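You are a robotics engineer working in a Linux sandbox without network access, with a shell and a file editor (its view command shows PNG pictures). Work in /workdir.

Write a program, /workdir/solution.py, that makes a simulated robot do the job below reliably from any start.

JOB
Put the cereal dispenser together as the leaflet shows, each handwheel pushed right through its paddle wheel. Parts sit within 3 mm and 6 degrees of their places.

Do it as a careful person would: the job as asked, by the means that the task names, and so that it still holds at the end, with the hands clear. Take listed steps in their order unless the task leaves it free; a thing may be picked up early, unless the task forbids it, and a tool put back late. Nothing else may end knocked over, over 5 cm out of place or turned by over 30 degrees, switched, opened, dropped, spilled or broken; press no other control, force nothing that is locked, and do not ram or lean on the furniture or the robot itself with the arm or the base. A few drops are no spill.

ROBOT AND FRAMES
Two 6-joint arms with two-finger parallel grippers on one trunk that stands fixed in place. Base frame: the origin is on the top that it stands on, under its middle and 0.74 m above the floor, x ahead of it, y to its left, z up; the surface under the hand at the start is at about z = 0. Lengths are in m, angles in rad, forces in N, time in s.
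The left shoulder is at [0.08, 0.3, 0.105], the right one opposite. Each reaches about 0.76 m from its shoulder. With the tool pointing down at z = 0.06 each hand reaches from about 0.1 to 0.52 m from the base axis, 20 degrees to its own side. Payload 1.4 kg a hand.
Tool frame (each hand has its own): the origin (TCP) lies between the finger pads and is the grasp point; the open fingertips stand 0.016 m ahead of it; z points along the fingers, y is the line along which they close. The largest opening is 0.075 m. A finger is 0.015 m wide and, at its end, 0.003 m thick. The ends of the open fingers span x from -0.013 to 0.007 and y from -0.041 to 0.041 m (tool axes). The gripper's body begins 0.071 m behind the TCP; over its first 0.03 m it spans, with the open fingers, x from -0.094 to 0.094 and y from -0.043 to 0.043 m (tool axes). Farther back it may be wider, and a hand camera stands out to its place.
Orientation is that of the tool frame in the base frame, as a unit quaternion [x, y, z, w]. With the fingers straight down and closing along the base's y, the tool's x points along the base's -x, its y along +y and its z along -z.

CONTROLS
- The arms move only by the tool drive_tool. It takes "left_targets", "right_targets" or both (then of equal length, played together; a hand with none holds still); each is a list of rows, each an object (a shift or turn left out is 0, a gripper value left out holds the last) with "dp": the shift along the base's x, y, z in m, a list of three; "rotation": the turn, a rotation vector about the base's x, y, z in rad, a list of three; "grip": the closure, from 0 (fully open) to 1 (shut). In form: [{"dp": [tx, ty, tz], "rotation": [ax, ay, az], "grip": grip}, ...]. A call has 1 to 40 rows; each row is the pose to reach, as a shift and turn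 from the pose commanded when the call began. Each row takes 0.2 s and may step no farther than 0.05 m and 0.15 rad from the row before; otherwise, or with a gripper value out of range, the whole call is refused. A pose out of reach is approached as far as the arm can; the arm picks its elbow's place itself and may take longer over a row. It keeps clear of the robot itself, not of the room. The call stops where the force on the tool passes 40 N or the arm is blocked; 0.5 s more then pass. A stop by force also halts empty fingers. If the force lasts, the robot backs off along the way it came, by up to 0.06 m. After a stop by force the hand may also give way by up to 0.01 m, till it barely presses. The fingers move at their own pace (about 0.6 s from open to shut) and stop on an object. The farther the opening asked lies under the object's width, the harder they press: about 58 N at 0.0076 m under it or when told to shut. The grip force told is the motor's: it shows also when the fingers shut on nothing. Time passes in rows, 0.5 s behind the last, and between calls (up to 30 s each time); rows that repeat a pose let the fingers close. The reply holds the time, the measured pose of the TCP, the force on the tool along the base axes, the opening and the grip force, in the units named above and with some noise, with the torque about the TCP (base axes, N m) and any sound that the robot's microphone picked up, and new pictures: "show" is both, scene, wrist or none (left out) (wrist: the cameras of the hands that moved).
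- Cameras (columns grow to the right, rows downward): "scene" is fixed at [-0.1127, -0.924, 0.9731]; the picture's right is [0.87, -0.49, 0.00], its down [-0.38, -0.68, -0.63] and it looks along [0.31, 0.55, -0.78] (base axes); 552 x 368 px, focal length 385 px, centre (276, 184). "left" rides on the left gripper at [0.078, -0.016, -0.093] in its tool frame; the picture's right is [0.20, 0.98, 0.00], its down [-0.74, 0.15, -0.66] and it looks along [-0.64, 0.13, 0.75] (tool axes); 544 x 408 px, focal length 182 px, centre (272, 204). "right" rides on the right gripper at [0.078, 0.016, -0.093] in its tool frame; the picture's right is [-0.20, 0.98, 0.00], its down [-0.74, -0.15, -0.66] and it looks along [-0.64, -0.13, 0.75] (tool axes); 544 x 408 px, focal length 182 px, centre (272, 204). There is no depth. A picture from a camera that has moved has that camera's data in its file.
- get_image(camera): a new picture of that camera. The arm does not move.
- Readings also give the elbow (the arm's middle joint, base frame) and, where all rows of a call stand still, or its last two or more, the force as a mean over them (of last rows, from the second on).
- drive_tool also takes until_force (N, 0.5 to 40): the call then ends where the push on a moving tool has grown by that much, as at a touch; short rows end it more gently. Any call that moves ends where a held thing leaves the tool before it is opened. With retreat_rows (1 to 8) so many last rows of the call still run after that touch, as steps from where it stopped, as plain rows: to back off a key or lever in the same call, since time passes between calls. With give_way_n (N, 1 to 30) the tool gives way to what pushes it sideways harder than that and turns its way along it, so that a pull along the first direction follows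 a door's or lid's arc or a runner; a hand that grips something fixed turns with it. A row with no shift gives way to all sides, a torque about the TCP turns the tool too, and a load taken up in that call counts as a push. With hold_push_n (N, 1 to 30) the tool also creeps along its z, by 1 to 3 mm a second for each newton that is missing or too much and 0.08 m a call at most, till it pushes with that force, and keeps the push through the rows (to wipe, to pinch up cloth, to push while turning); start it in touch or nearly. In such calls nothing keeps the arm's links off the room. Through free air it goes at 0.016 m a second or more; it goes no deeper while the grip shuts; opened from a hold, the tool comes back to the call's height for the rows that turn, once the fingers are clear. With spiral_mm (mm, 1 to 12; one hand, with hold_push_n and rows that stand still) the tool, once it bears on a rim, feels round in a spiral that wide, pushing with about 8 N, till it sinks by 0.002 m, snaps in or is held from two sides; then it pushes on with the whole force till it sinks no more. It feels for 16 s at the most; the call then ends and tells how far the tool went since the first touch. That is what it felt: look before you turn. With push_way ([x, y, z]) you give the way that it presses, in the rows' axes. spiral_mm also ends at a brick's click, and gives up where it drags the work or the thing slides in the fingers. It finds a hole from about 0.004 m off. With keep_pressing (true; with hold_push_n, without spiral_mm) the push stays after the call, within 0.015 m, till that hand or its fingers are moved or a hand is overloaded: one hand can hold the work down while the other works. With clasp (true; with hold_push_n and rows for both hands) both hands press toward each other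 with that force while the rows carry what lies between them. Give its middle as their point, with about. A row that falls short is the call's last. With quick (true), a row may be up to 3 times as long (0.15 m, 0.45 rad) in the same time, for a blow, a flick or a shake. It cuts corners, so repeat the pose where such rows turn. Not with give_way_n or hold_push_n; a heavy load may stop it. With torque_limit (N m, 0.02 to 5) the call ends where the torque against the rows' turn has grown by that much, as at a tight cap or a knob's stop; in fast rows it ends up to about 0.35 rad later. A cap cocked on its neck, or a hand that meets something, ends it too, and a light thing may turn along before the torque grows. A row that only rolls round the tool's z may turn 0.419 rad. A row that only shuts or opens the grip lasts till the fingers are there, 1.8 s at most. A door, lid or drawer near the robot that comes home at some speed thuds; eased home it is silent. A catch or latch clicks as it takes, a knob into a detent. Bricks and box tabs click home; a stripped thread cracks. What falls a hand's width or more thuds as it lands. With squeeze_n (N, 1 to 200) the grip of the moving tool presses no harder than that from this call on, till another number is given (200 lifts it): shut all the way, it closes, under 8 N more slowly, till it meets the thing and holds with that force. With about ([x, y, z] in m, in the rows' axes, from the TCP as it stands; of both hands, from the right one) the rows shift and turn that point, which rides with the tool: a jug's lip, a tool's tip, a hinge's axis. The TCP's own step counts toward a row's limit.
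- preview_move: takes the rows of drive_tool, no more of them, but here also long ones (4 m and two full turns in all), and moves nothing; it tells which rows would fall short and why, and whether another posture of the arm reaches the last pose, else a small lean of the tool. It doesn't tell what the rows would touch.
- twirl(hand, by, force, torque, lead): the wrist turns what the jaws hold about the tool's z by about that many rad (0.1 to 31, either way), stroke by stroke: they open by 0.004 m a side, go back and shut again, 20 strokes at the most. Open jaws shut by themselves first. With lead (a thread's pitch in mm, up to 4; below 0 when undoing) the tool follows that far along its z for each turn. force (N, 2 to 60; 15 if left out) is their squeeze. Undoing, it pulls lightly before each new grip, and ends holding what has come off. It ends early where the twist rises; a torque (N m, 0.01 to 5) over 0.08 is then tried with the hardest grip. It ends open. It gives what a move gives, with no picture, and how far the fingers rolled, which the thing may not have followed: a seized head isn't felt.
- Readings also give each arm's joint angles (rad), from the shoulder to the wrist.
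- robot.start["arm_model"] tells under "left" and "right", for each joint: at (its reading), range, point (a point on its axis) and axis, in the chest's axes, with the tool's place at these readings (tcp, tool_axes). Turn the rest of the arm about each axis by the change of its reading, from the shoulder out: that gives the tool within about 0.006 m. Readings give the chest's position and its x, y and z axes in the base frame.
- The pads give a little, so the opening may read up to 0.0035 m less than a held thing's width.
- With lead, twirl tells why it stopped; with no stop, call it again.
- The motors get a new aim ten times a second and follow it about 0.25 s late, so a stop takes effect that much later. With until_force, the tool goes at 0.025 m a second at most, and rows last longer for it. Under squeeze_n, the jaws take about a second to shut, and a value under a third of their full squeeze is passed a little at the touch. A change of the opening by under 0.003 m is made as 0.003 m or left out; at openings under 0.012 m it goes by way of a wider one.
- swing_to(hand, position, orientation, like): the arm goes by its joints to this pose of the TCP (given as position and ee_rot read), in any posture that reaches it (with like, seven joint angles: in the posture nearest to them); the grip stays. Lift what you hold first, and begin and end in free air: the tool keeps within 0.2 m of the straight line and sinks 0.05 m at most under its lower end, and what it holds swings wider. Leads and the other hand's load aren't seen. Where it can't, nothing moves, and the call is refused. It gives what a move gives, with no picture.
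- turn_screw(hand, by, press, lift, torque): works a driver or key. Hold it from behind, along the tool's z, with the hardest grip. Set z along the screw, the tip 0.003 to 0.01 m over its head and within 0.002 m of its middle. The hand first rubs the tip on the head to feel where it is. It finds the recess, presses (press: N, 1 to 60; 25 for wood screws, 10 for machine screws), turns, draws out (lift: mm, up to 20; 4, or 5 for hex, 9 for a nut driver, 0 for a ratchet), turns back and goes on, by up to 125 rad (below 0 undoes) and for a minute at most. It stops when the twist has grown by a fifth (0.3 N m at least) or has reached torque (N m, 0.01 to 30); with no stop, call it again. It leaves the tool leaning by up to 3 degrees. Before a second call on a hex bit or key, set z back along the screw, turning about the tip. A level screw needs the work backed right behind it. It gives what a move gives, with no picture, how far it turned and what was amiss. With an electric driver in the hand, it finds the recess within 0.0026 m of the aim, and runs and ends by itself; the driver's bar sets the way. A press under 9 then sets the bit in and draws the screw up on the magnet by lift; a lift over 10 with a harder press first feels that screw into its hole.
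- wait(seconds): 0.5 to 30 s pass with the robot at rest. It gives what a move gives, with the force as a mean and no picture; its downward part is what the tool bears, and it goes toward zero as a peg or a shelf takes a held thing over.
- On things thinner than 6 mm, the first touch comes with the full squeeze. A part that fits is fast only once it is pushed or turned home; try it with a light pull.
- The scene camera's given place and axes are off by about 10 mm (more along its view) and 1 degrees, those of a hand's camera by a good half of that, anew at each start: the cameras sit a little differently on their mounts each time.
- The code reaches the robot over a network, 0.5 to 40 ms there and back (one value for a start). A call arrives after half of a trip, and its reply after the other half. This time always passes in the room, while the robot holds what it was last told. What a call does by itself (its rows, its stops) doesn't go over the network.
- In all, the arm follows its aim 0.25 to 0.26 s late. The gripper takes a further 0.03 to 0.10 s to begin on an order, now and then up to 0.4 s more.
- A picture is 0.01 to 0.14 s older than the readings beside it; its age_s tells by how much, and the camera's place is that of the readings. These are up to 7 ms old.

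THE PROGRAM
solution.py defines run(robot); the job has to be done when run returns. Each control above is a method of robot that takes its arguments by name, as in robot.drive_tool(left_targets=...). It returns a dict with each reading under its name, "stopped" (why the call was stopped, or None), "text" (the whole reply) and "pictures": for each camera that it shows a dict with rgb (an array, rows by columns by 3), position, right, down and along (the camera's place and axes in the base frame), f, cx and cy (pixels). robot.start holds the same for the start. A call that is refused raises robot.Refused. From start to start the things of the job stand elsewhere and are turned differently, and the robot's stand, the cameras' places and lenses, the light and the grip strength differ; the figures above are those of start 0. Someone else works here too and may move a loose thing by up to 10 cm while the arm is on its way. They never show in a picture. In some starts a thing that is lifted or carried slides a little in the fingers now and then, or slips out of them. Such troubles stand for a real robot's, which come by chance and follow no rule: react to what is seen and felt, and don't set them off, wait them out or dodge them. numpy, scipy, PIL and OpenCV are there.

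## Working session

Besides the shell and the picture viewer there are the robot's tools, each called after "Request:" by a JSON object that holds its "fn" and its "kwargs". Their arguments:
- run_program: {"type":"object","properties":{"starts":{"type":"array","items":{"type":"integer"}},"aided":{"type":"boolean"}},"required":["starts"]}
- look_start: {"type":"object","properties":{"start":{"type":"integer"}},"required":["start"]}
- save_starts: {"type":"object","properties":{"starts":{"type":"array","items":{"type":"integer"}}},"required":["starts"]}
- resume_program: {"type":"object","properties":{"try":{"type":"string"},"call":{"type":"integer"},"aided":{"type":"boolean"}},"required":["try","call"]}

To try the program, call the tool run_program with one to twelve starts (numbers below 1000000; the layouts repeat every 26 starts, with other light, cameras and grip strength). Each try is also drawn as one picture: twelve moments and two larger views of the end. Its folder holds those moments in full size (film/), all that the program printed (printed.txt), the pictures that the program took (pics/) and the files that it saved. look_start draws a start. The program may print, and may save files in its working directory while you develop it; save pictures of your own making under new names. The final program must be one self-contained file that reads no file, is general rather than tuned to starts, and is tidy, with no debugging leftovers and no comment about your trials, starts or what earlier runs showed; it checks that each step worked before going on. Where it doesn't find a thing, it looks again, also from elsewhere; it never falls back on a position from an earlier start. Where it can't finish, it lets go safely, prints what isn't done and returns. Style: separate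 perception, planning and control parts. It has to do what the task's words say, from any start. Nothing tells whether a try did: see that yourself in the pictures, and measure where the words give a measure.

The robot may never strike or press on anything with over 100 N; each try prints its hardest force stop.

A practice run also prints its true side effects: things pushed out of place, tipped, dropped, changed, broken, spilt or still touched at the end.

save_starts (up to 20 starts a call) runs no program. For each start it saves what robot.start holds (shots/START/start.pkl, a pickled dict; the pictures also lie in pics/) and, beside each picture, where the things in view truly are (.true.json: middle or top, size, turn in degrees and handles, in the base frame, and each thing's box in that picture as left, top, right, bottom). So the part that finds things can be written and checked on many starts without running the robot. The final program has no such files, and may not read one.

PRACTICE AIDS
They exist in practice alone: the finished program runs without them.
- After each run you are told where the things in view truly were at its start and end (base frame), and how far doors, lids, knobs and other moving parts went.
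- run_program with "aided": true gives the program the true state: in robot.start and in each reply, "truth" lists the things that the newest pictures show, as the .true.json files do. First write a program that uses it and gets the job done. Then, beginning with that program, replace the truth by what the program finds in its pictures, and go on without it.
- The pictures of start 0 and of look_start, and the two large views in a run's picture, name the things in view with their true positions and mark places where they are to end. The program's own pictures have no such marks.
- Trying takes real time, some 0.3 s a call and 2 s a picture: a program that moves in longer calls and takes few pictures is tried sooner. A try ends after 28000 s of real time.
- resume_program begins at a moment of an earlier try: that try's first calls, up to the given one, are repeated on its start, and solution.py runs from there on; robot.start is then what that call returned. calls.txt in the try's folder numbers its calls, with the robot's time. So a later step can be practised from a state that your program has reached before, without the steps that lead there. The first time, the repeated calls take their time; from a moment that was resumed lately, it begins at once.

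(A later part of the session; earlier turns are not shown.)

View /workdir/runs/100_start443/film.png

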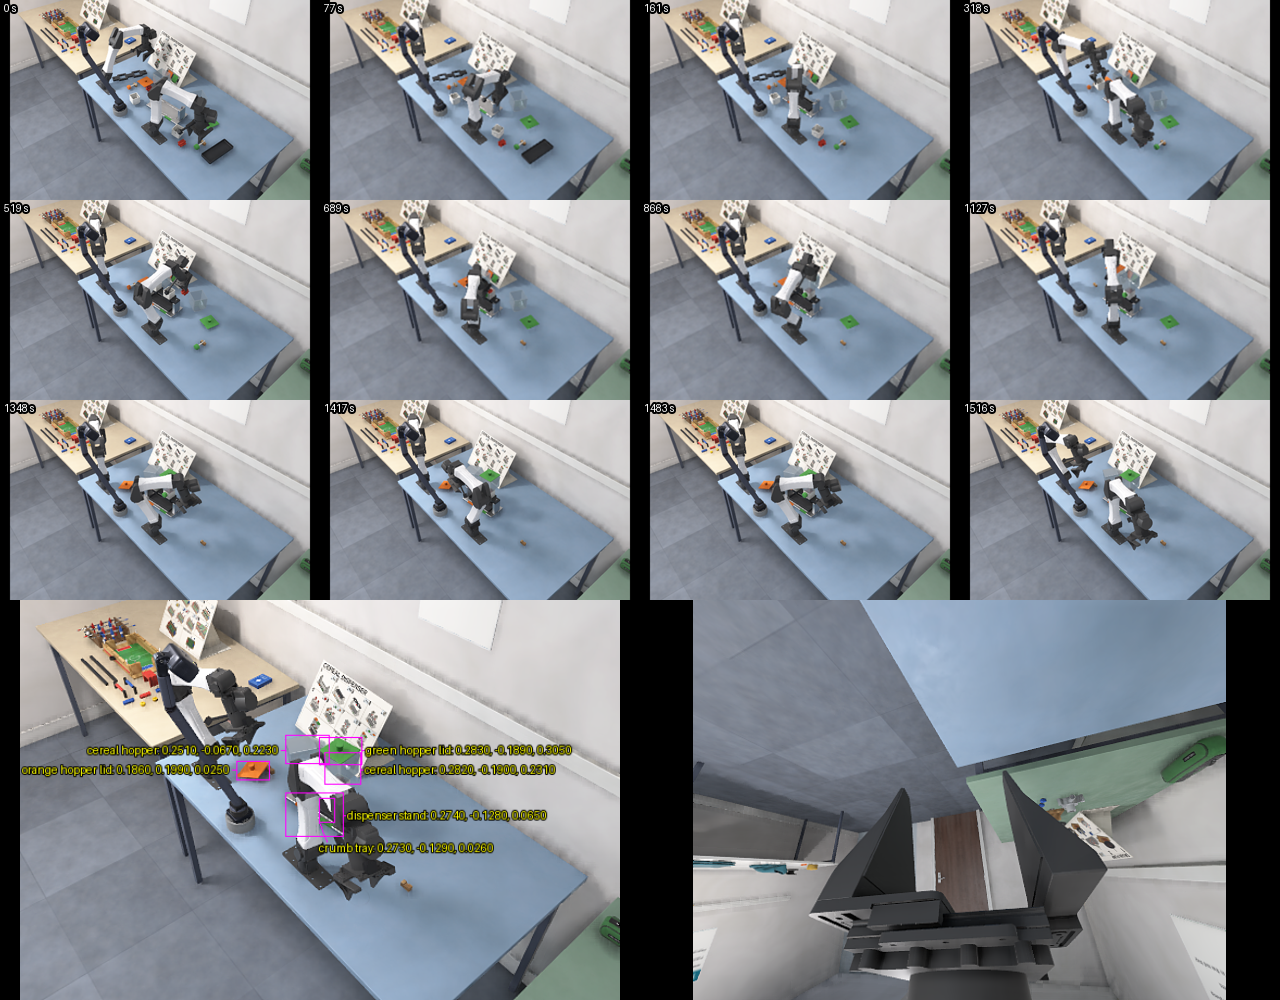

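```bash
cd /workdir; ls runs | tail -15; wc -l runs/100_start443/log.txt; sed -n '1,400p' runs/100_start443/log.txt | cut -c1-220 | tail -n 250
```

```text
098_start434
098_start436
099_start416
100_start437
100_start438
100_start439
100_start440
100_start441
100_start442
100_start443
100_start444
100_start445
100_start447
100_start448
100_start449
862 runs/100_start443/log.txt
151   340    misfit@9 0.6 -1.5 [ 0.   0.6 -1.5 -0.   0.2  0.1]
152   340  look left  ch 0.62/181
152   340    misfit@9 0.4 -1.7 [-0.   0.4 -1.8 -0.1  0.3 -0.1]
153   344   glide err [-0.6 -0.1  2.9] [-0.3 -0.1 -0.1] F [-0.2, 1.6, -1.7]
153   344    misfit@0 0.7 0.5 [ 0.4 -0.6  0.5  0.  -0.3 -0.1]
154   344  look left  ch 0.62/181
154   344    misfit@0 0.5 0.4 [ 0.1  0.5  0.4  0.2 -0.3 -0. ]
154   344    misfit@0 0.5 0.4 [ 0.1  0.5  0.4  0.2 -0.3 -0. ]
154   344    misfit@0 0.5 0.4 [ 0.1  0.5  0.4  0.2 -0.3 -0. ]
156   346   grip 71 -> 71.5
157   351   glide err [ 1.9 -2.7  3.4] [-0.9 -0.4  0. ] F [0.2, -0.4, 0.1]
158   351  look left  ch 0.65/232
158   351   verify ch True 0.17
158   351   DONE chute [ 0.1  0.5  0.  -0.2  0.   0.2] T [-58.7  -0.8 139. ] yaw 0 tilt 0 z [0.106, 0.172] bel [-0.  2. -0.] st [0.274, -0.128]
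158   351 CHECKPOINT 
158   351 MOVE chute right 0.6 seat [-45. -29. 139.  59.  72. -59.] [ 28. -10. 103.  67.  96.  17.] plan 0s
161   361  look right  ch 0.67/253
163   364  look right  ch 0.69/243
164   368   glide err [0.7 0.9 1.5] [ 0.1 -0.   0.2] F [0.4, -2.2, 1.4]
165   371   glide err [-0.4  1.3 -0.3] [ 0.2  0.1 -0. ] F [1.1, 0.7, 0.1]
166   372   grip 0 -> 57.3
167   375   glide err [-1.5 -1.5 -4.1] [-0.1  0.  -0. ] F [-1.2, -0.3, -2.3]
168   375  look right  ch 0.58/212
170   379  look scene 
171   379  look right  st 0.43/66 ch 0.52/212
173   381  look right  st 0.42/231 ch 0.48/212
175   387   glide err [-0.5 -0.6 -1.8] [-0.5  0.2  0.2] F [2.0, 0.8, 0.3]
175   387    misfit@19 1.5 -1.7 [ 1.  -0.9 -1.8 -0.3 -0.4  0.2]
176   390   glide err [-0.2 -0.9 -0.2] [-0.  -0.2 -0. ] F [-2.1, -1.2, -1.4]
176   390    misfit@19 0.9 -0.1 [ 0.9 -0.2 -0.2  0.2 -0.1 -0. ]
177   390  look right  ch 0.51/213
177   390    misfit@19 1.0 -0.5 [ 0.8 -0.5 -0.5  0.  -0.3  0.1]
178   393   glide err [-0.8 -0.4  0. ] [-0.3 -0.  -0.1] F [0.5, 0.1, 0.4]
178   393    misfit@9 1.1 0.1 [ 0.5 -0.9  0.  -0.  -0.3 -0.1]
179   393  look right  ch 0.54/194
179   393    misfit@9 1.1 0.4 [ 0.4 -0.9  0.3 -0.1 -0.2 -0.1]
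180   396   glide err [-0.4 -0.9  3.2] [ 0.1 -0.3 -0.2] F [0.8, 1.6, 1.9]
180   396    misfit@0 1.0 0.7 [ 0.9 -0.3  0.7  0.3  0.  -0.2]
181   396  look right  ch 0.54/194
181   396    misfit@0 0.6 0.6 [ 0.3 -0.5  0.6  0.2  0.  -0.1]
181   396    misfit@0 0.6 0.6 [ 0.3 -0.5  0.6  0.2  0.  -0.1]
181   396    misfit@0 0.6 0.6 [ 0.3 -0.5  0.6  0.2  0.  -0.1]
183   398   grip 71 -> 71.1
184   401   glide err [ 1.9  1.1 -1.3] [ 0.4 -0.7  0. ] F [-0.4, 0.1, -2.3]
185   401  look right  ch 0.69/231
185   401   verify ch True 0.15
185   401   DONE chute [ 0.1 -0.3  0.3 -0.1  0.1 -0.1] T [ 61.4  -1.6 139. ] yaw 0 tilt 0 z [0.106, 0.172] bel [-0.  0.  0.] st [0.274, -0.128]
185   401 CHECKPOINT 
185   401 MOVE paddle wheel right 6.3 [0.22 0.08] [  75.   32.   97.   43.  129. -100.] [ 87.  30. 100.  46. 129. -93.] plan 1s
187   410  look right  pawh 0.54/168
189   413  look right  pawh 0.52/156
190   418   glide err [1.1 1.7 5.9] [ 0.9  0.1 -0.1] F [-1.3, 0.3, 0.5]
191   420   glide err [ 0.2 -0.7 -1.3] [-0.3  0.1 -0.1] F [-0.2, 0.3, -1.9]
192   421   grip 0 -> 22.3
193   424   glide err [-1.3 -2.  -2.6] [-0.3  0.   0.1] F [-0.3, -2.5, -1.2]
194   424  look right  pawh 0.53/124
196   427  look right  pawh 0.51/125
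197   431   glide err [ 0.5 -0.6  2.3] [-0.2  0.1  0. ] F [0.0, -1.8, -0.5]
199   432   grip 36 -> 36.3
200   435   glide err [ 0.8 -1.3 -1.1] [ 0.1 -0.1 -0.1] F [0.4, -0.7, -0.6]
201   435  look right  pawh 0.56/151
201   435   DONE paddle wheel  T [-204.6  -32.9   19. ] yaw -10 tilt 90 z [0.0, 0.038] bel [-1.  0.  0.] st [0.274, -0.128]
201   435 CHECKPOINT 
201   435 MOVE paddle wheel right 2.1 seat [ 73.  26.  90.  53. 118.  71.] [ 54.  -3.  95.  64. 110.  40.] plan 0s
203   441  look right  pawh 0.54/199
205   447  look right  pawh 0.55/222
206   451   glide err [1.2 1.4 1.2] [ 0.4  0.1 -0.4] F [0.3, 1.9, 0.1]
207   454   glide err [ 0.2  0.6 -0.7] [-0.2  0.1 -0.4] F [1.4, 1.1, -0.3]
208   455   grip 0 -> 22.1
209   457   glide err [-0.  -0.8 -0.8] [ 0.1 -0.1  0. ] F [-0.3, -3.4, -1.4]
210   457  look right  pawh 0.53/185
212   460  look scene 
213   460  look right  st 0.49/586 pawh 0.52/185
215   463  look right  st 0.42/63 pawh 0.51/186
217   470   glide err [-0.5 -0.3 -1.3] [-0.3  0.3  0.1] F [0.6, 0.0, -0.3]
217   470    misfit@25 0.9 -1.3 [ 0.3 -0.7 -1.4 -0.4 -0.2  0.1]
218   470  look right  pawh 0.49/170
218   470    misfit@25 1.5 -1.3 [ 1.3 -0.1 -1.5 -0.3 -0.4 -0.1]
219   473   glide err [ 1.3 -1.   0.5] [-0.  -0.2 -0.2] F [-1.1, 0.5, -0.9]
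219   473    misfit@25 1.9 0.6 [ 1.3  1.2  0.6  0.2 -0.1 -0.2]
220   475   glide err [0.3 0.9 1.1] [ 0.1 -0.3  0.1] F [1.0, 0.3, 0.8]
220   475    misfit@25 1.2 1.2 [-0.9  0.6  1.1  0.3  0.1  0.1]
221   478   glide err [ 0.   0.1 -0.8] [-0.2  0.  -0. ] F [0.8, -0.5, -0.6]
221   478    misfit@25 0.1 -0.8 [-0.   0.  -0.8 -0.1 -0.2 -0. ]
222   478  look right  pawh 0.50/176
222   478    misfit@25 0.4 -0.7 [ 0.   0.4 -0.8 -0.2 -0.2 -0.1]
223   481   glide err [ 0.8 -0.3  6.8] [ 1.1 -0.9 -0.1] F [-0.8, -1.0, 1.3]
223   481    misfit@15 1.6 7.2 [ 0.1  1.2  6.9  1.1  0.9 -0.1]
224   484   circle 11 F [-1.1, -1.8, -0.6]
224   484    misfit@15 3.2 7.3 [-0.3  2.6  6.8  1.5  0.8 -0.2]
225   489   circle 17 F [-1.0, 0.0, -1.5]
225   489    misfit@15 0.8 -0.9 [ 0.1 -0.8 -0.9  0.2 -0.1  0. ]
226   489  look right  pawh 0.42/125
226   489    misfit@15 1.9 -0.9 [-0.9 -1.7 -1.   0.3 -0.   0.2]
227   492   glide err [-0.9 -0.5  3. ] [ 0.6 -0.5  0. ] F [-1.7, 1.5, 0.7]
227   492    misfit@0 0.5 0.7 [ 0.2 -0.7  0.5  0.6  0.5  0. ]
228   492  look right  pawh 0.39/53
228   492    misfit@0 0.8 1.1 [ 0.  -1.   0.9  0.6  0.4  0.1]
228   492    misfit@0 0.8 1.1 [ 0.  -1.   0.9  0.6  0.4  0.1]
228   492    misfit@0 0.8 1.1 [ 0.  -1.   0.9  0.6  0.4  0.1]
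230   494   grip 36 -> 36.1
231   497   glide err [0.7 0.9 0.9] [ 0.6 -0.4  0.1] F [-1.0, -1.6, -2.6]
232   497  look right  pawh 0.49/113
232   497   verify pawh True 0.09
232   497   DONE paddle wheel [ 0.2  0.2  0.1  0.   1.8 -0.1] T [-58.7  -0.8 157. ] yaw 0 tilt 90 z [0.138, 0.177] bel [ 0. -0.  1.] st [0.274, -0.128]
232   497 CHECKPOINT 
232   497 MOVE paddle wheel right 1.6 seat [-74. -21. 140.  48.  62. -68.] [ 31. -18. 108.  61. 100.  18.] plan 0s
234   503  look right  pawh 0.52/168
236   507  look right  pawh 0.52/226
237   511   glide err [-0.2 -0.5 -0.5] [ 0.2 -0.1  0. ] F [0.1, 0.2, -1.2]
238   512   grip 0 -> 22.1
239   514   glide err [ 1.4 -1.8 -1.9] [-0.2 -0.   0.1] F [-0.6, -1.6, -0.9]
240   514  look right  pawh 0.54/185
242   519  look scene 
243   519  look right  !st 0.54/13 pawh 0.54/185
245   522  look right  st 0.49/44 pawh 0.51/185
247   529   glide err [ 0.9 -0.8  0.3] [-0.4  0.2  0.1] F [0.5, -0.1, -0.8]
247   529    misfit@25 1.3 0.3 [ 1.   0.6  0.2 -0.3 -0.4  0.1]
248   531   glide err [0.2 1.4 0.6] [ 0.  -0.1 -0. ] F [1.1, -1.8, 1.0]
248   531    misfit@25 1.4 0.6 [-1.3  0.4  0.6  0.1  0.  -0. ]
249   534   glide err [-0.2  0.  -0.9] [ 0.2 -0.2 -0.2] F [-1.1, -1.2, -2.3]
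249   534    misfit@25 0.3 -0.8 [-0.1 -0.1 -0.9  0.2  0.2 -0.2]
250   534  look right  pawh 0.50/171
250   534    misfit@25 2.1 -0.8 [-1.5 -1.3 -0.9 -0.2  0.2  0.1]
251   537   glide err [-0.8  0.6 -0.6] [ 0.2  0.1 -0. ] F [-0.2, 1.8, -0.3]
251   537    misfit@25 1.2 -0.6 [-0.8 -0.7 -0.6 -0.1  0.2 -0. ]
252   537  look right  pawh 0.50/173
252   537    misfit@25 1.6 -0.5 [-1.1 -1.  -0.5 -0.2  0.2  0.1]
253   540   glide err [-0.9 -1.6  1.1] [-0.   0.  -0.1] F [0.0, 0.6, -0.2]
253   540    misfit@15 1.9 1.2 [ 1.4 -1.2  1.1 -0.  -0.  -0.1]
254   540  look right  pawh 0.42/144
254   540    misfit@15 1.7 1.3 [ 1.2 -1.1  1.3  0.1 -0.   0. ]
255   544   glide err [ 0.1 -0.7  3.4] [ 0.2 -0.3 -0. ] F [-0.3, 0.5, 0.2]
255   544    misfit@0 0.6 1.0 [ 0.6  0.1  0.9  0.4  0.2 -0. ]
256   544  look right  pawh 0.33/55
256   544    misfit@0 0.5 0.8 [ 0.5 -0.1  0.7  0.4  0.2 -0.1]
256   544    misfit@0 0.5 0.8 [ 0.5 -0.1  0.7  0.4  0.2 -0.1]
256   544    misfit@0 0.5 0.8 [ 0.5 -0.1  0.7  0.4  0.2 -0.1]
258   546   grip 36 -> 36.1
259   548   glide err [ 1.5 -0.5  0.4] [ 0.2 -0.5 -0.2] F [-0.8, 0.0, -2.2]
260   548  look right  pawh 0.51/106
260   548   verify pawh True 0.22
260   548   DONE paddle wheel [-0.3  0.6  0.1  0.  -4.3  0.1] T [ 61.4  -1.6 157. ] yaw 0 tilt 90 z [0.137, 0.178] bel [-0.  0.  1.] st [0.274, -0.128]
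260   548 CHECKPOINT 
260   548 MOVE orange handwheel left 1.6 seat [ 59. -30. 149.  44. 115.  57.] [ 65. -17. 153. -34. 106.  86.] plan 0s
263   559  look left  orha 0.68/78
265   564  look left  orha 0.68/70
266   568   glide err [ 1.2 -1.1  2.6] [ 0.3 -0.9  0.1] F [-0.2, 1.8, -0.4]
267   570   glide err [ 1.3 -0.9  0.7] [ 0.2 -0.5  0.4] F [-1.3, -1.8, 0.0]
268   571   grip 0 -> 33.5
269   574   glide err [-0.5 -2.1 -1. ] [ 0.   0.1 -0.3] F [-0.2, 0.9, -0.4]
270   574  look left  orha 0.49/46
272   577  look scene 
273   577  look left  st 0.47/450 orha 0.45/48
275   580  look left  st 0.47/453 orha 0.45/48
277   587   glide err [ 1.2  0.8 -1.7] [0.1 0.1 0.4] F [-1.2, -1.5, 0.8]
277   587    misfit@64 2.2 -1.3 [-0.8  1.4 -1.8 -0.1  0.1  0.4]
278   589   glide err [-0.1  0.8 -2.2] [0.2 0.1 0. ] F [0.9, 1.8, -2.0]
278   589    misfit@64 2.5 -0.1 [-0.9  0.1 -2.3 -0.1  0.2  0. ]
279   592   glide err [-0.9 -0.7  0.1] [ 0.2  0.  -0.2] F [1.0, -0.1, -1.1]
279   592    misfit@64 0.7 1.0 [ 0.6 -1.   0.1  0.   0.2 -0.2]
280   592  look left  orha 0.47/46
280   592    misfit@64 1.6 1.0 [ 1.2 -1.  -0.8  0.1  0.3 -0.4]
281   595   glide err [-1.  -0.2 -0.4] [ 0.3 -0.1 -0.3] F [0.5, -1.8, -0.6]
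281   595    misfit@65 0.5 1.0 [ 0.2 -1.  -0.4  0.1  0.3 -0.3]
282   595  look left  orha 0.47/46
282   595    misfit@65 0.9 1.5 [ 0.3 -1.5 -0.6  0.2  0.3 -0.6]
283   598   glide err [ 0.2  0.3 -0.2] [-0.2  0.1  0.2] F [-0.1, -3.1, -0.1]
283   598    misfit@54 0.9 -0.3 [-0.4  0.3  0.8 -0.1 -0.2  0.2]
284   598  look left  orha 0.48/43
284   598    misfit@0 0.2 55.0 [ -0.1 -55.   -0.4   0.3  -0.1  -0.1]
284   598  FEED to 54 aside [0 0 1] -> 55.0 tilt 0.7 true 54.3 cht 0 hwt 90 z 157 x -2.0
285   601   glide err [-0.4  0.5  0.2] [0.1 0.3 0.1] F [0.5, -0.4, -1.7]
285   601    misfit@48 1.1 0.4 [-0.7 -0.4  1.  -0.3  0.2  0.1]
286   601  look left  orha 0.42/42
286   601    misfit@0 0.8 48.6 [ -0.7 -48.6  -0.4   0.7   0.1   0.1]
286   601  FEED to 48 aside [0 0 1] -> 48.6 tilt 1.0 true 48.3 cht 0 hwt 90 z 158 x -1.9
287   608   glide err [-1.4  1.4  1.2] [-0.4  0.4  0.5] F [-2.1, 1.7, -0.7]
287   608    misfit@0 2.3 -1.4 [-1.9  1.4  1.  -0.4 -0.3  0.5]
288   608  look left  orha 0.50/42
288   608    misfit@0 1.1 1.4 [-0.4 -1.3  1.2 -0.5 -0.2  0.5]
288   608  FEED to 0 aside [0 0 1] -> 1.4 tilt 0.2 true -0.2 cht 0 hwt 90 z 158 x -0.7
288   608    misfit@0 1.2 1.5 [-0.5 -1.5  1.1 -0.4 -0.3  0.5]
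290   610   grip 47 -> 47.5
290   610    misfit@0 0.0 0.0 [0. 0. 0. 0. 0. 0.]
291   614   glide err [ 0.5 -0.1  3. ] [-0.5 -0.3 -0.4] F [0.5, 0.2, -1.6]
292   615   grip 9 -> 8.8
293   618   glide err [-6.8 -0.9  3.6] [-1.1  0.8 -0.9] F [-3.7, 1.6, -0.4]
294   620   glide err [-0.3 -1.3  3.4] [-0.4  0.  -0.3] F [0.7, -3.0, 0.7]
295   621   grip 47 -> 47.7
296   625   glide err [ 0.4 -1.3  1.2] [-0.1  0.  -0.1] F [0.8, -0.8, -1.4]
297   625  look left  orha 0.73/41
297   625   verify orha True 0.20
297   625   DONE orange handwheel [ 0.4 -0.4 -0.1  0.1  1.3  0.2] T [-58. -10. 157.] yaw -1 tilt 91 z [0.132, 0.181] bel [-0. -1.  0.] st [0.274, -0.128]
297   625 CHECKPOINT 
297   625 MOVE green handwheel right 1.7 seat [-69.   2. 124.  41.  61. -68.] [ 36. -28. 117.  62. 102.  23.] plan 0s
300   634  look right  grha 0.65/57
302   638  look right  grha 0.60/69
303   642   glide err [ 0.3 -0.9  2.9] [-0.2 -0.3  0. ] F [0.9, -0.4, 0.6]
304   644   glide err [ 0.9 -0.2 -0.3] [ 0.1 -0.1  0.1] F [0.0, -1.8, -0.3]
305   646   grip 0 -> 33.5
306   648   glide err [ 0.5 -1.6 -2.4] [ 0.1  0.1 -0.1] F [0.2, -1.7, 0.2]
307   648  look right  grha 0.44/44
309   654  look scene 
310   654  look right  st 0.44/122 grha 0.45/44
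312   657  look right  st 0.47/481 grha 0.42/44
314   663   glide err [-0.6 -2.7  0.1] [-0.5 -0.2 -0.3] F [-1.9, 0.9, -2.3]
314   663    misfit@64 3.2 0.9 [ 2.9 -1.   0.2  0.2 -0.6 -0.3]
315   666   glide err [ 1.6 -1.2  2.1] [-0.2 -0.3  0. ] F [0.2, -0.4, -0.6]
315   666    misfit@64 2.9 -1.4 [ 1.4  1.4  2.3  0.2 -0.2  0. ]
316   668   glide err [-0.6  1.7 -1.6] [0.1 0.1 0.3] F [-0.1, -1.6, -1.4]
316   668    misfit@64 2.8 0.4 [-2.1 -0.3 -1.6 -0.1  0.1  0.3]
317   671   glide err [ 0.1  0.3 -0.4] [ 0.1  0.1 -0.4] F [-1.9, 0.5, -0.5]
317   671    misfit@65 0.5 -0.2 [-0.   0.2 -0.4 -0.   0.1 -0.4]
318   671  look right  grha 0.43/44
318   671    misfit@65 0.4 -0.6 [-0.5  0.6  0.2 -0.   0.2 -0.2]
319   674   glide err [-0.3 -0.5 -0.5] [-0.2  0.1 -0.2] F [0.1, 0.8, -1.3]
319   674    misfit@54 0.8 0.4 [ 0.6 -0.4  0.3 -0.2 -0.2 -0.2]
320   674  look right  grha 0.44/40
320   674    misfit@0 0.8 54.7 [  0.5 -54.8  -0.7   0.6  -0.1  -0.3]
320   674  FEED to 54 aside [0 0 1] -> 54.7 tilt 0.9 true 55.3 cht 0 hwt 90 z 158 x -2.2
321   677   glide err [ 0.5 -1.   0.2] [-0.2  0.2 -0.1] F [-0.7, 0.5, -1.4]
321   677    misfit@48 1.4 -0.3 [ 1.1  0.3  1.  -0.3 -0.1 -0.1]
322   677  look right  grha 0.36/40
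322   677    misfit@0 0.8 48.4 [  0.7 -48.5  -0.7   0.9  -0.1  -0. ]
322   677  FEED to 48 aside [0 0 1] -> 48.4 tilt 1.2 true 49.4 cht 0 hwt 90 z 158 x -1.2
323   684   glide err [ 0.1 -1.1  0.2] [ 0.   0.3 -0.1] F [-1.1, 1.1, -1.7]
323   684    misfit@0 1.2 -2.3 [ 1.1  2.3 -0.  -0.3  0.1 -0.1]
324   684  look right  grha 0.47/40
324   684    misfit@0 1.5 -0.3 [ 0.9  0.3 -0.3  0.8  0.1 -0.7]
324   684  FEED to 0 aside [0 0 1] -> -0.3 tilt 1.1 true -0.1 cht 0 hwt 90 z 157 x 0.3
324   684    misfit@0 1.4 -1.3 [ 0.9  1.2  0.4 -0.3  0.1 -0.7]
326   686   grip 47 -> 47.5
326   686    misfit@0 0.0 0.0 [0. 0. 0. 0. 0. 0.]
327   690   glide err [-0.6  2.5 -0.2] [0.4 0.2 0.4] F [0.5, 1.8, -0.9]
328   690   grip 9 -> 8.8
329   694   glide err [-7.9 -2.6  0.6] [0.  1.3 0.3] F [-4.1, 1.5, 0.1]
330   696   glide err [ 1.  -0.7  2.2] [ 0.1 -0.1  0.3] F [-1.1, 1.0, 0.0]
331   697   grip 47 -> 47.7
332   700   glide err [ 1.6 -1.1 -1. ] [-0.1 -0.1 -0.1] F [-0.7, -0.2, -2.2]
333   700  look right  grha 0.63/48
333   700   verify grha True 0.10
333   700   DONE green handwheel [-0.1 -0.2 -0.1  0.   0.1 -0.3] T [ 62.2  -9.8 157. ] yaw -1 tilt 91 z [0.136, 0.178] bel [-1. -2.  0.] st [0.274, -0.128]
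333   700 CHECKPOINT 
333   700 MOVE hopper left 1.6 seat [ 29.   4. 109.  31.  50. -44.] [ 59.   0.  77.  53.  74. -14.] plan 0s
336   711  look left  ho 0.51/338
338   716  look left  ho 0.62/451
339   722   glide err [0.8 0.5 1.8] [-0.   0.6  0.1] F [0.9, 0.1, 0.0]
340   726   glide err [-1.1  0.3 -1.1] [0.4 0.4 0.1] F [-0.7, 0.5, -1.0]
341   727   grip 0 -> 2.7
```

```bash
cd /workdir; cat src/p_job.py
```

```text
# ======================================================================================
# The job: looking round, moving one part after the other, and coping with troubles
# ======================================================================================

SURVEY = {"left": (-55, -10), "right": (65, 25, -25, -70)}
WHOLE_TABLE = np.mgrid[0.08:0.5:0.05, -0.85:0.36:0.05, 0.02:1].reshape(3, -1).T
MOST_STEPS, MOST_IMPASSES, DOUBTFUL = 70, 3, 0.95


def overview(hand, azimuth):
    """A tool pose near the shoulder from which the camera sees much of the table."""
    return tool_pose(hand, posture(hand, azimuth * DEG, np.array(0.17), np.array(0.205), 20 * DEG))


class Job:
    def __init__(self, robot):
        self.world = World(robot.start)
        self.eyes = Eyes(robot, self.world)
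        self.hands = {name: Hand(robot, self.world, self.eyes, name) for name in SIDES}
        self.planner, self.shaken, self.impasses = None, [], 0
        for camera in ("scene", "left", "right"):
            self.eyes.study(camera, robot.start["pictures"][camera])

    def survey(self):
        for hand in self.hands.values():
            hand.rise()
        for name, azimuths in SURVEY.items():
            for k, azimuth in enumerate(azimuths):
                self.hands[name].go(overview(name, azimuth), WIDEST * (1 - k % 2 * 0.6))
                self.hands[name].look()
            self.hands[name].park()
        self.eyes.look("scene")
        self.search()
        self.world.drop_spares()
        self.world.rests = [(part.pose() @ at(0, 28, -7), (16, 7, 10)) for part in self.world.known() if "handwheel" in part.name]
        self.planner = Planner(self.world)

    def look_from(self, candidates, visited, watched=()):
        """Looks from the first of the lookouts that a hand gets to."""
        for _, name, pose in candidates[:3]:
            visited.append((name, pose))
            with suppress(Trouble):
                self.hands[other(name)].park()
                self.hands[name].go(pose, WIDEST)
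                return self.hands[name].look(watched).fits
        return {}

    def search(self):
        """Looks from one place after another for the parts whose places are not known."""
        visited = []
        for count in range(1, 15):
            if not self.world.missing():
                break
            nearness = [np.exp(-(norm((WHOLE_TABLE - part.middle())[:, :2]) / (0.06 if part.known else 0.12)) ** 2)
                        for part in self.world.missing() if part.pose()[:2, 3].any()]
            odds = sum(near / (near.sum() + 0.1) for near in nearness) + np.full(len(WHOLE_TABLE), 0.25 / len(WHOLE_TABLE))
            self.look_from(lookouts(self.world, WHOLE_TABLE, odds, visited), visited)
            if count % 4 == 0:
                self.eyes.look("scene")

    def inspect(self, seats, visited):
        """Looks at seated parts from where they show best. Tells which of them showed."""
        parts = [seat.part for seat in seats]
        near = lookouts(self.world, np.array([part.middle() for part in parts]), np.ones(len(parts)), visited)[:40]
        shown = lambda entry: entry[0] * np.minimum(self.eyes.would_show(*entry[1:], parts), 120).sum()
        return set(self.look_from(sorted(near, key=shown, reverse=True), visited, parts))

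    def verify(self, seat, shown):
        """Looks at a seated part from one side after another, and reopens the seat if two views show it to be off."""
        part, visited, good, bad, absent = seat.part, [], 0, 0, 0
        for looks_left in range(4, -1, -1):
            if shown:
                off = seat.fault() > DOUBTFUL
                good, bad = good + (not off), bad + off
            if bad > 1 or good >= seat.views + bad or not looks_left:
                break
            part.belied = False
            shown = part in self.inspect([seat], visited)
            absent += part.belied
        part.suspect, seat.sound = False, bad <= min(good, 1)
        if not shown and max(part.misses, absent) > 2:
            self.world.lose(part)
            raise Change(f"the {part.name} is not in its place")
        if not seat.sound and part.times_moved < MOST_MOVES:
            part.unseat()
            raise Change(f"the {part.name} does not sit right")

    def bed_in(self, seat):
        """Pushes a part to and fro, so that an edge that has stayed on a rail drops off it. Tells whether it then showed."""
        shown = False
        for lengthwise in (False, True, False):
            for name, path in self.planner.nudges(seat, lengthwise)[:1]:
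                with suppress(Trouble):
                    self.hands[other(name)].park()
                    shown = self.hands[name].nudge(seat, path)
        return shown

    def carry_out(self, move):
        hand, part, hold = self.hands[move.put.hand], move.part, move.take
        self.hands[other(hand.name)].park()
        try:
            if not part.held():
                hand.take(part, move.take)
            hold = move.put
            put = move.put if part is self.planner.stand else self.planner.as_held(move)
            if put is None:
                raise Trouble(f"the {part.name} cannot be put there as it is held")
            part.relabel(put.tool @ part.local, put.place.pose)
            shown = hand.put(part, put, move.seat)
        except Trouble as trouble:
            self.world.setbacks.append((hold, trouble.gravity))
            raise
        part.times_moved += 1
        if move.seat:
            if move.seat.shallow:
                self.shaken = [seat for seat in self.planner.seats if "handwheel" in seat.part.name and seat.taken()]
            self.verify(move.seat, self.bed_in(move.seat) if move.seat.railed else shown)
        elif apart(part.pose(), put.place.pose) > 0.03:
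            self.world.setbacks.append((move.put, Trouble.gravity))

    def recover(self):
        """After a trouble, finds out whether the hands still have what they held."""
        for part in self.world.held():
            hand = self.hands[part.parent.hand]
            hand.look([part])
            hand.look([part])
            if hand.is_empty():
                self.world.lose(part)
            elif part is self.planner.stand:
                with suppress(Trouble):
                    hand.let_go(part, None)
        self.eyes.look("scene")

    def push_handwheels(self):
        """Gives the handwheels a last push, as the work above them shakes them outward."""
        while self.shaken:
            seat = self.shaken.pop()
            for name, touch in islice(self.planner.pushes(seat), 1):
                self.hands[other(name)].park()
                self.hands[name].push_again(seat, touch)

    def last_check(self):
        """Looks over the whole dispenser, and again at each part on its outside that seems to have shifted."""
        seats, visited, shown = self.planner.seats, [], set()
        for _ in range(3):
            shown |= self.inspect([seat for seat in seats if seat.part not in shown and seat.part.name != "paddle wheel"] or seats, visited)
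        for seat in seats:
            if "lid" in seat.part.name or "handwheel" in seat.part.name:
                self.verify(seat, seat.part in shown)

    def has_fallen_in(self, seat):
        """Looks whether a part that is nowhere on the table has fallen into its seat."""
        part, visited = seat.part, []
        part.sit(seat.support.part, seat.local, 2 * seat.play)
        if not any(part in self.inspect([seat], visited) for _ in range(3)):
            self.world.lose(part)
        return part.known

    def look_afresh(self, seats):
        """With no move in sight, distrusts what is believed of the loose parts, and most that of the next one."""
        self.impasses += 1
        if self.impasses > MOST_IMPASSES or self.world.held():
            raise DeadEnd(f"the hands find no way to put the {seats[0].part.name} in")
        if self.planner.stand.known and not seats[0].part.known and self.has_fallen_in(seats[0]):
            self.verify(seats[0], self.bed_in(seats[0]) if seats[0].railed else True)
            return
        for seat in seats:
            seat.part.sightings = 0
        self.world.forget(seats[0].part)
        self.eyes.look("scene")

    def step(self):
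        """Does the next thing that is to be done. Tells whether there was one."""
        if not self.world.held():
            self.search()
            for seat in self.planner.seats:
                if seat.part.suspect and seat.taken():
                    self.verify(seat, False)
        if not self.planner.open_seats():
            self.push_handwheels()
            self.last_check()
            return False
        move = self.planner.next_move()
        if move is None:
            self.look_afresh(self.planner.open_seats())
        else:
            self.carry_out(move)
        return True

    def assemble(self):
        self.survey()
        for _ in range(MOST_STEPS):
            try:
                if not self.step():
                    return
            except Trouble as trouble:
                print(f"Trying again, as {trouble}.")
                self.recover()
        raise DeadEnd("too many attempts have failed")

    def finish(self):
        """Lays down what is still held, takes the hands away, has a last look and tells what is not done."""
        for _ in range(3):
            for part in self.world.held():
                move = next(filter(self.planner.has_routes, self.planner.lay_down(part)), None)
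                if move:
                    with suppress(Trouble):
                        self.carry_out(move)
        for hand in self.hands.values():
            with suppress(Trouble):
                hand.park()
        if self.planner is None:
            print("Not done: nothing has been put together.")
            return
        with suppress(Trouble):
            self.hands["left"].go(overview("left", -70), WIDEST)
            self.hands["left"].look()
        undone = [seat.part.name for seat in self.planner.seats if not (seat.taken() and seat.sound)]
        print(f"Not done, or not in its place: {', '.join(undone)}." if undone else "The dispenser is put together.")


def run(robot):
    job = Job(robot)
    try:
        job.assemble()
    except (DeadEnd, Trouble) as reason:
        print(f"Stopping, as {reason}.")
    finally:
        job.finish()
```

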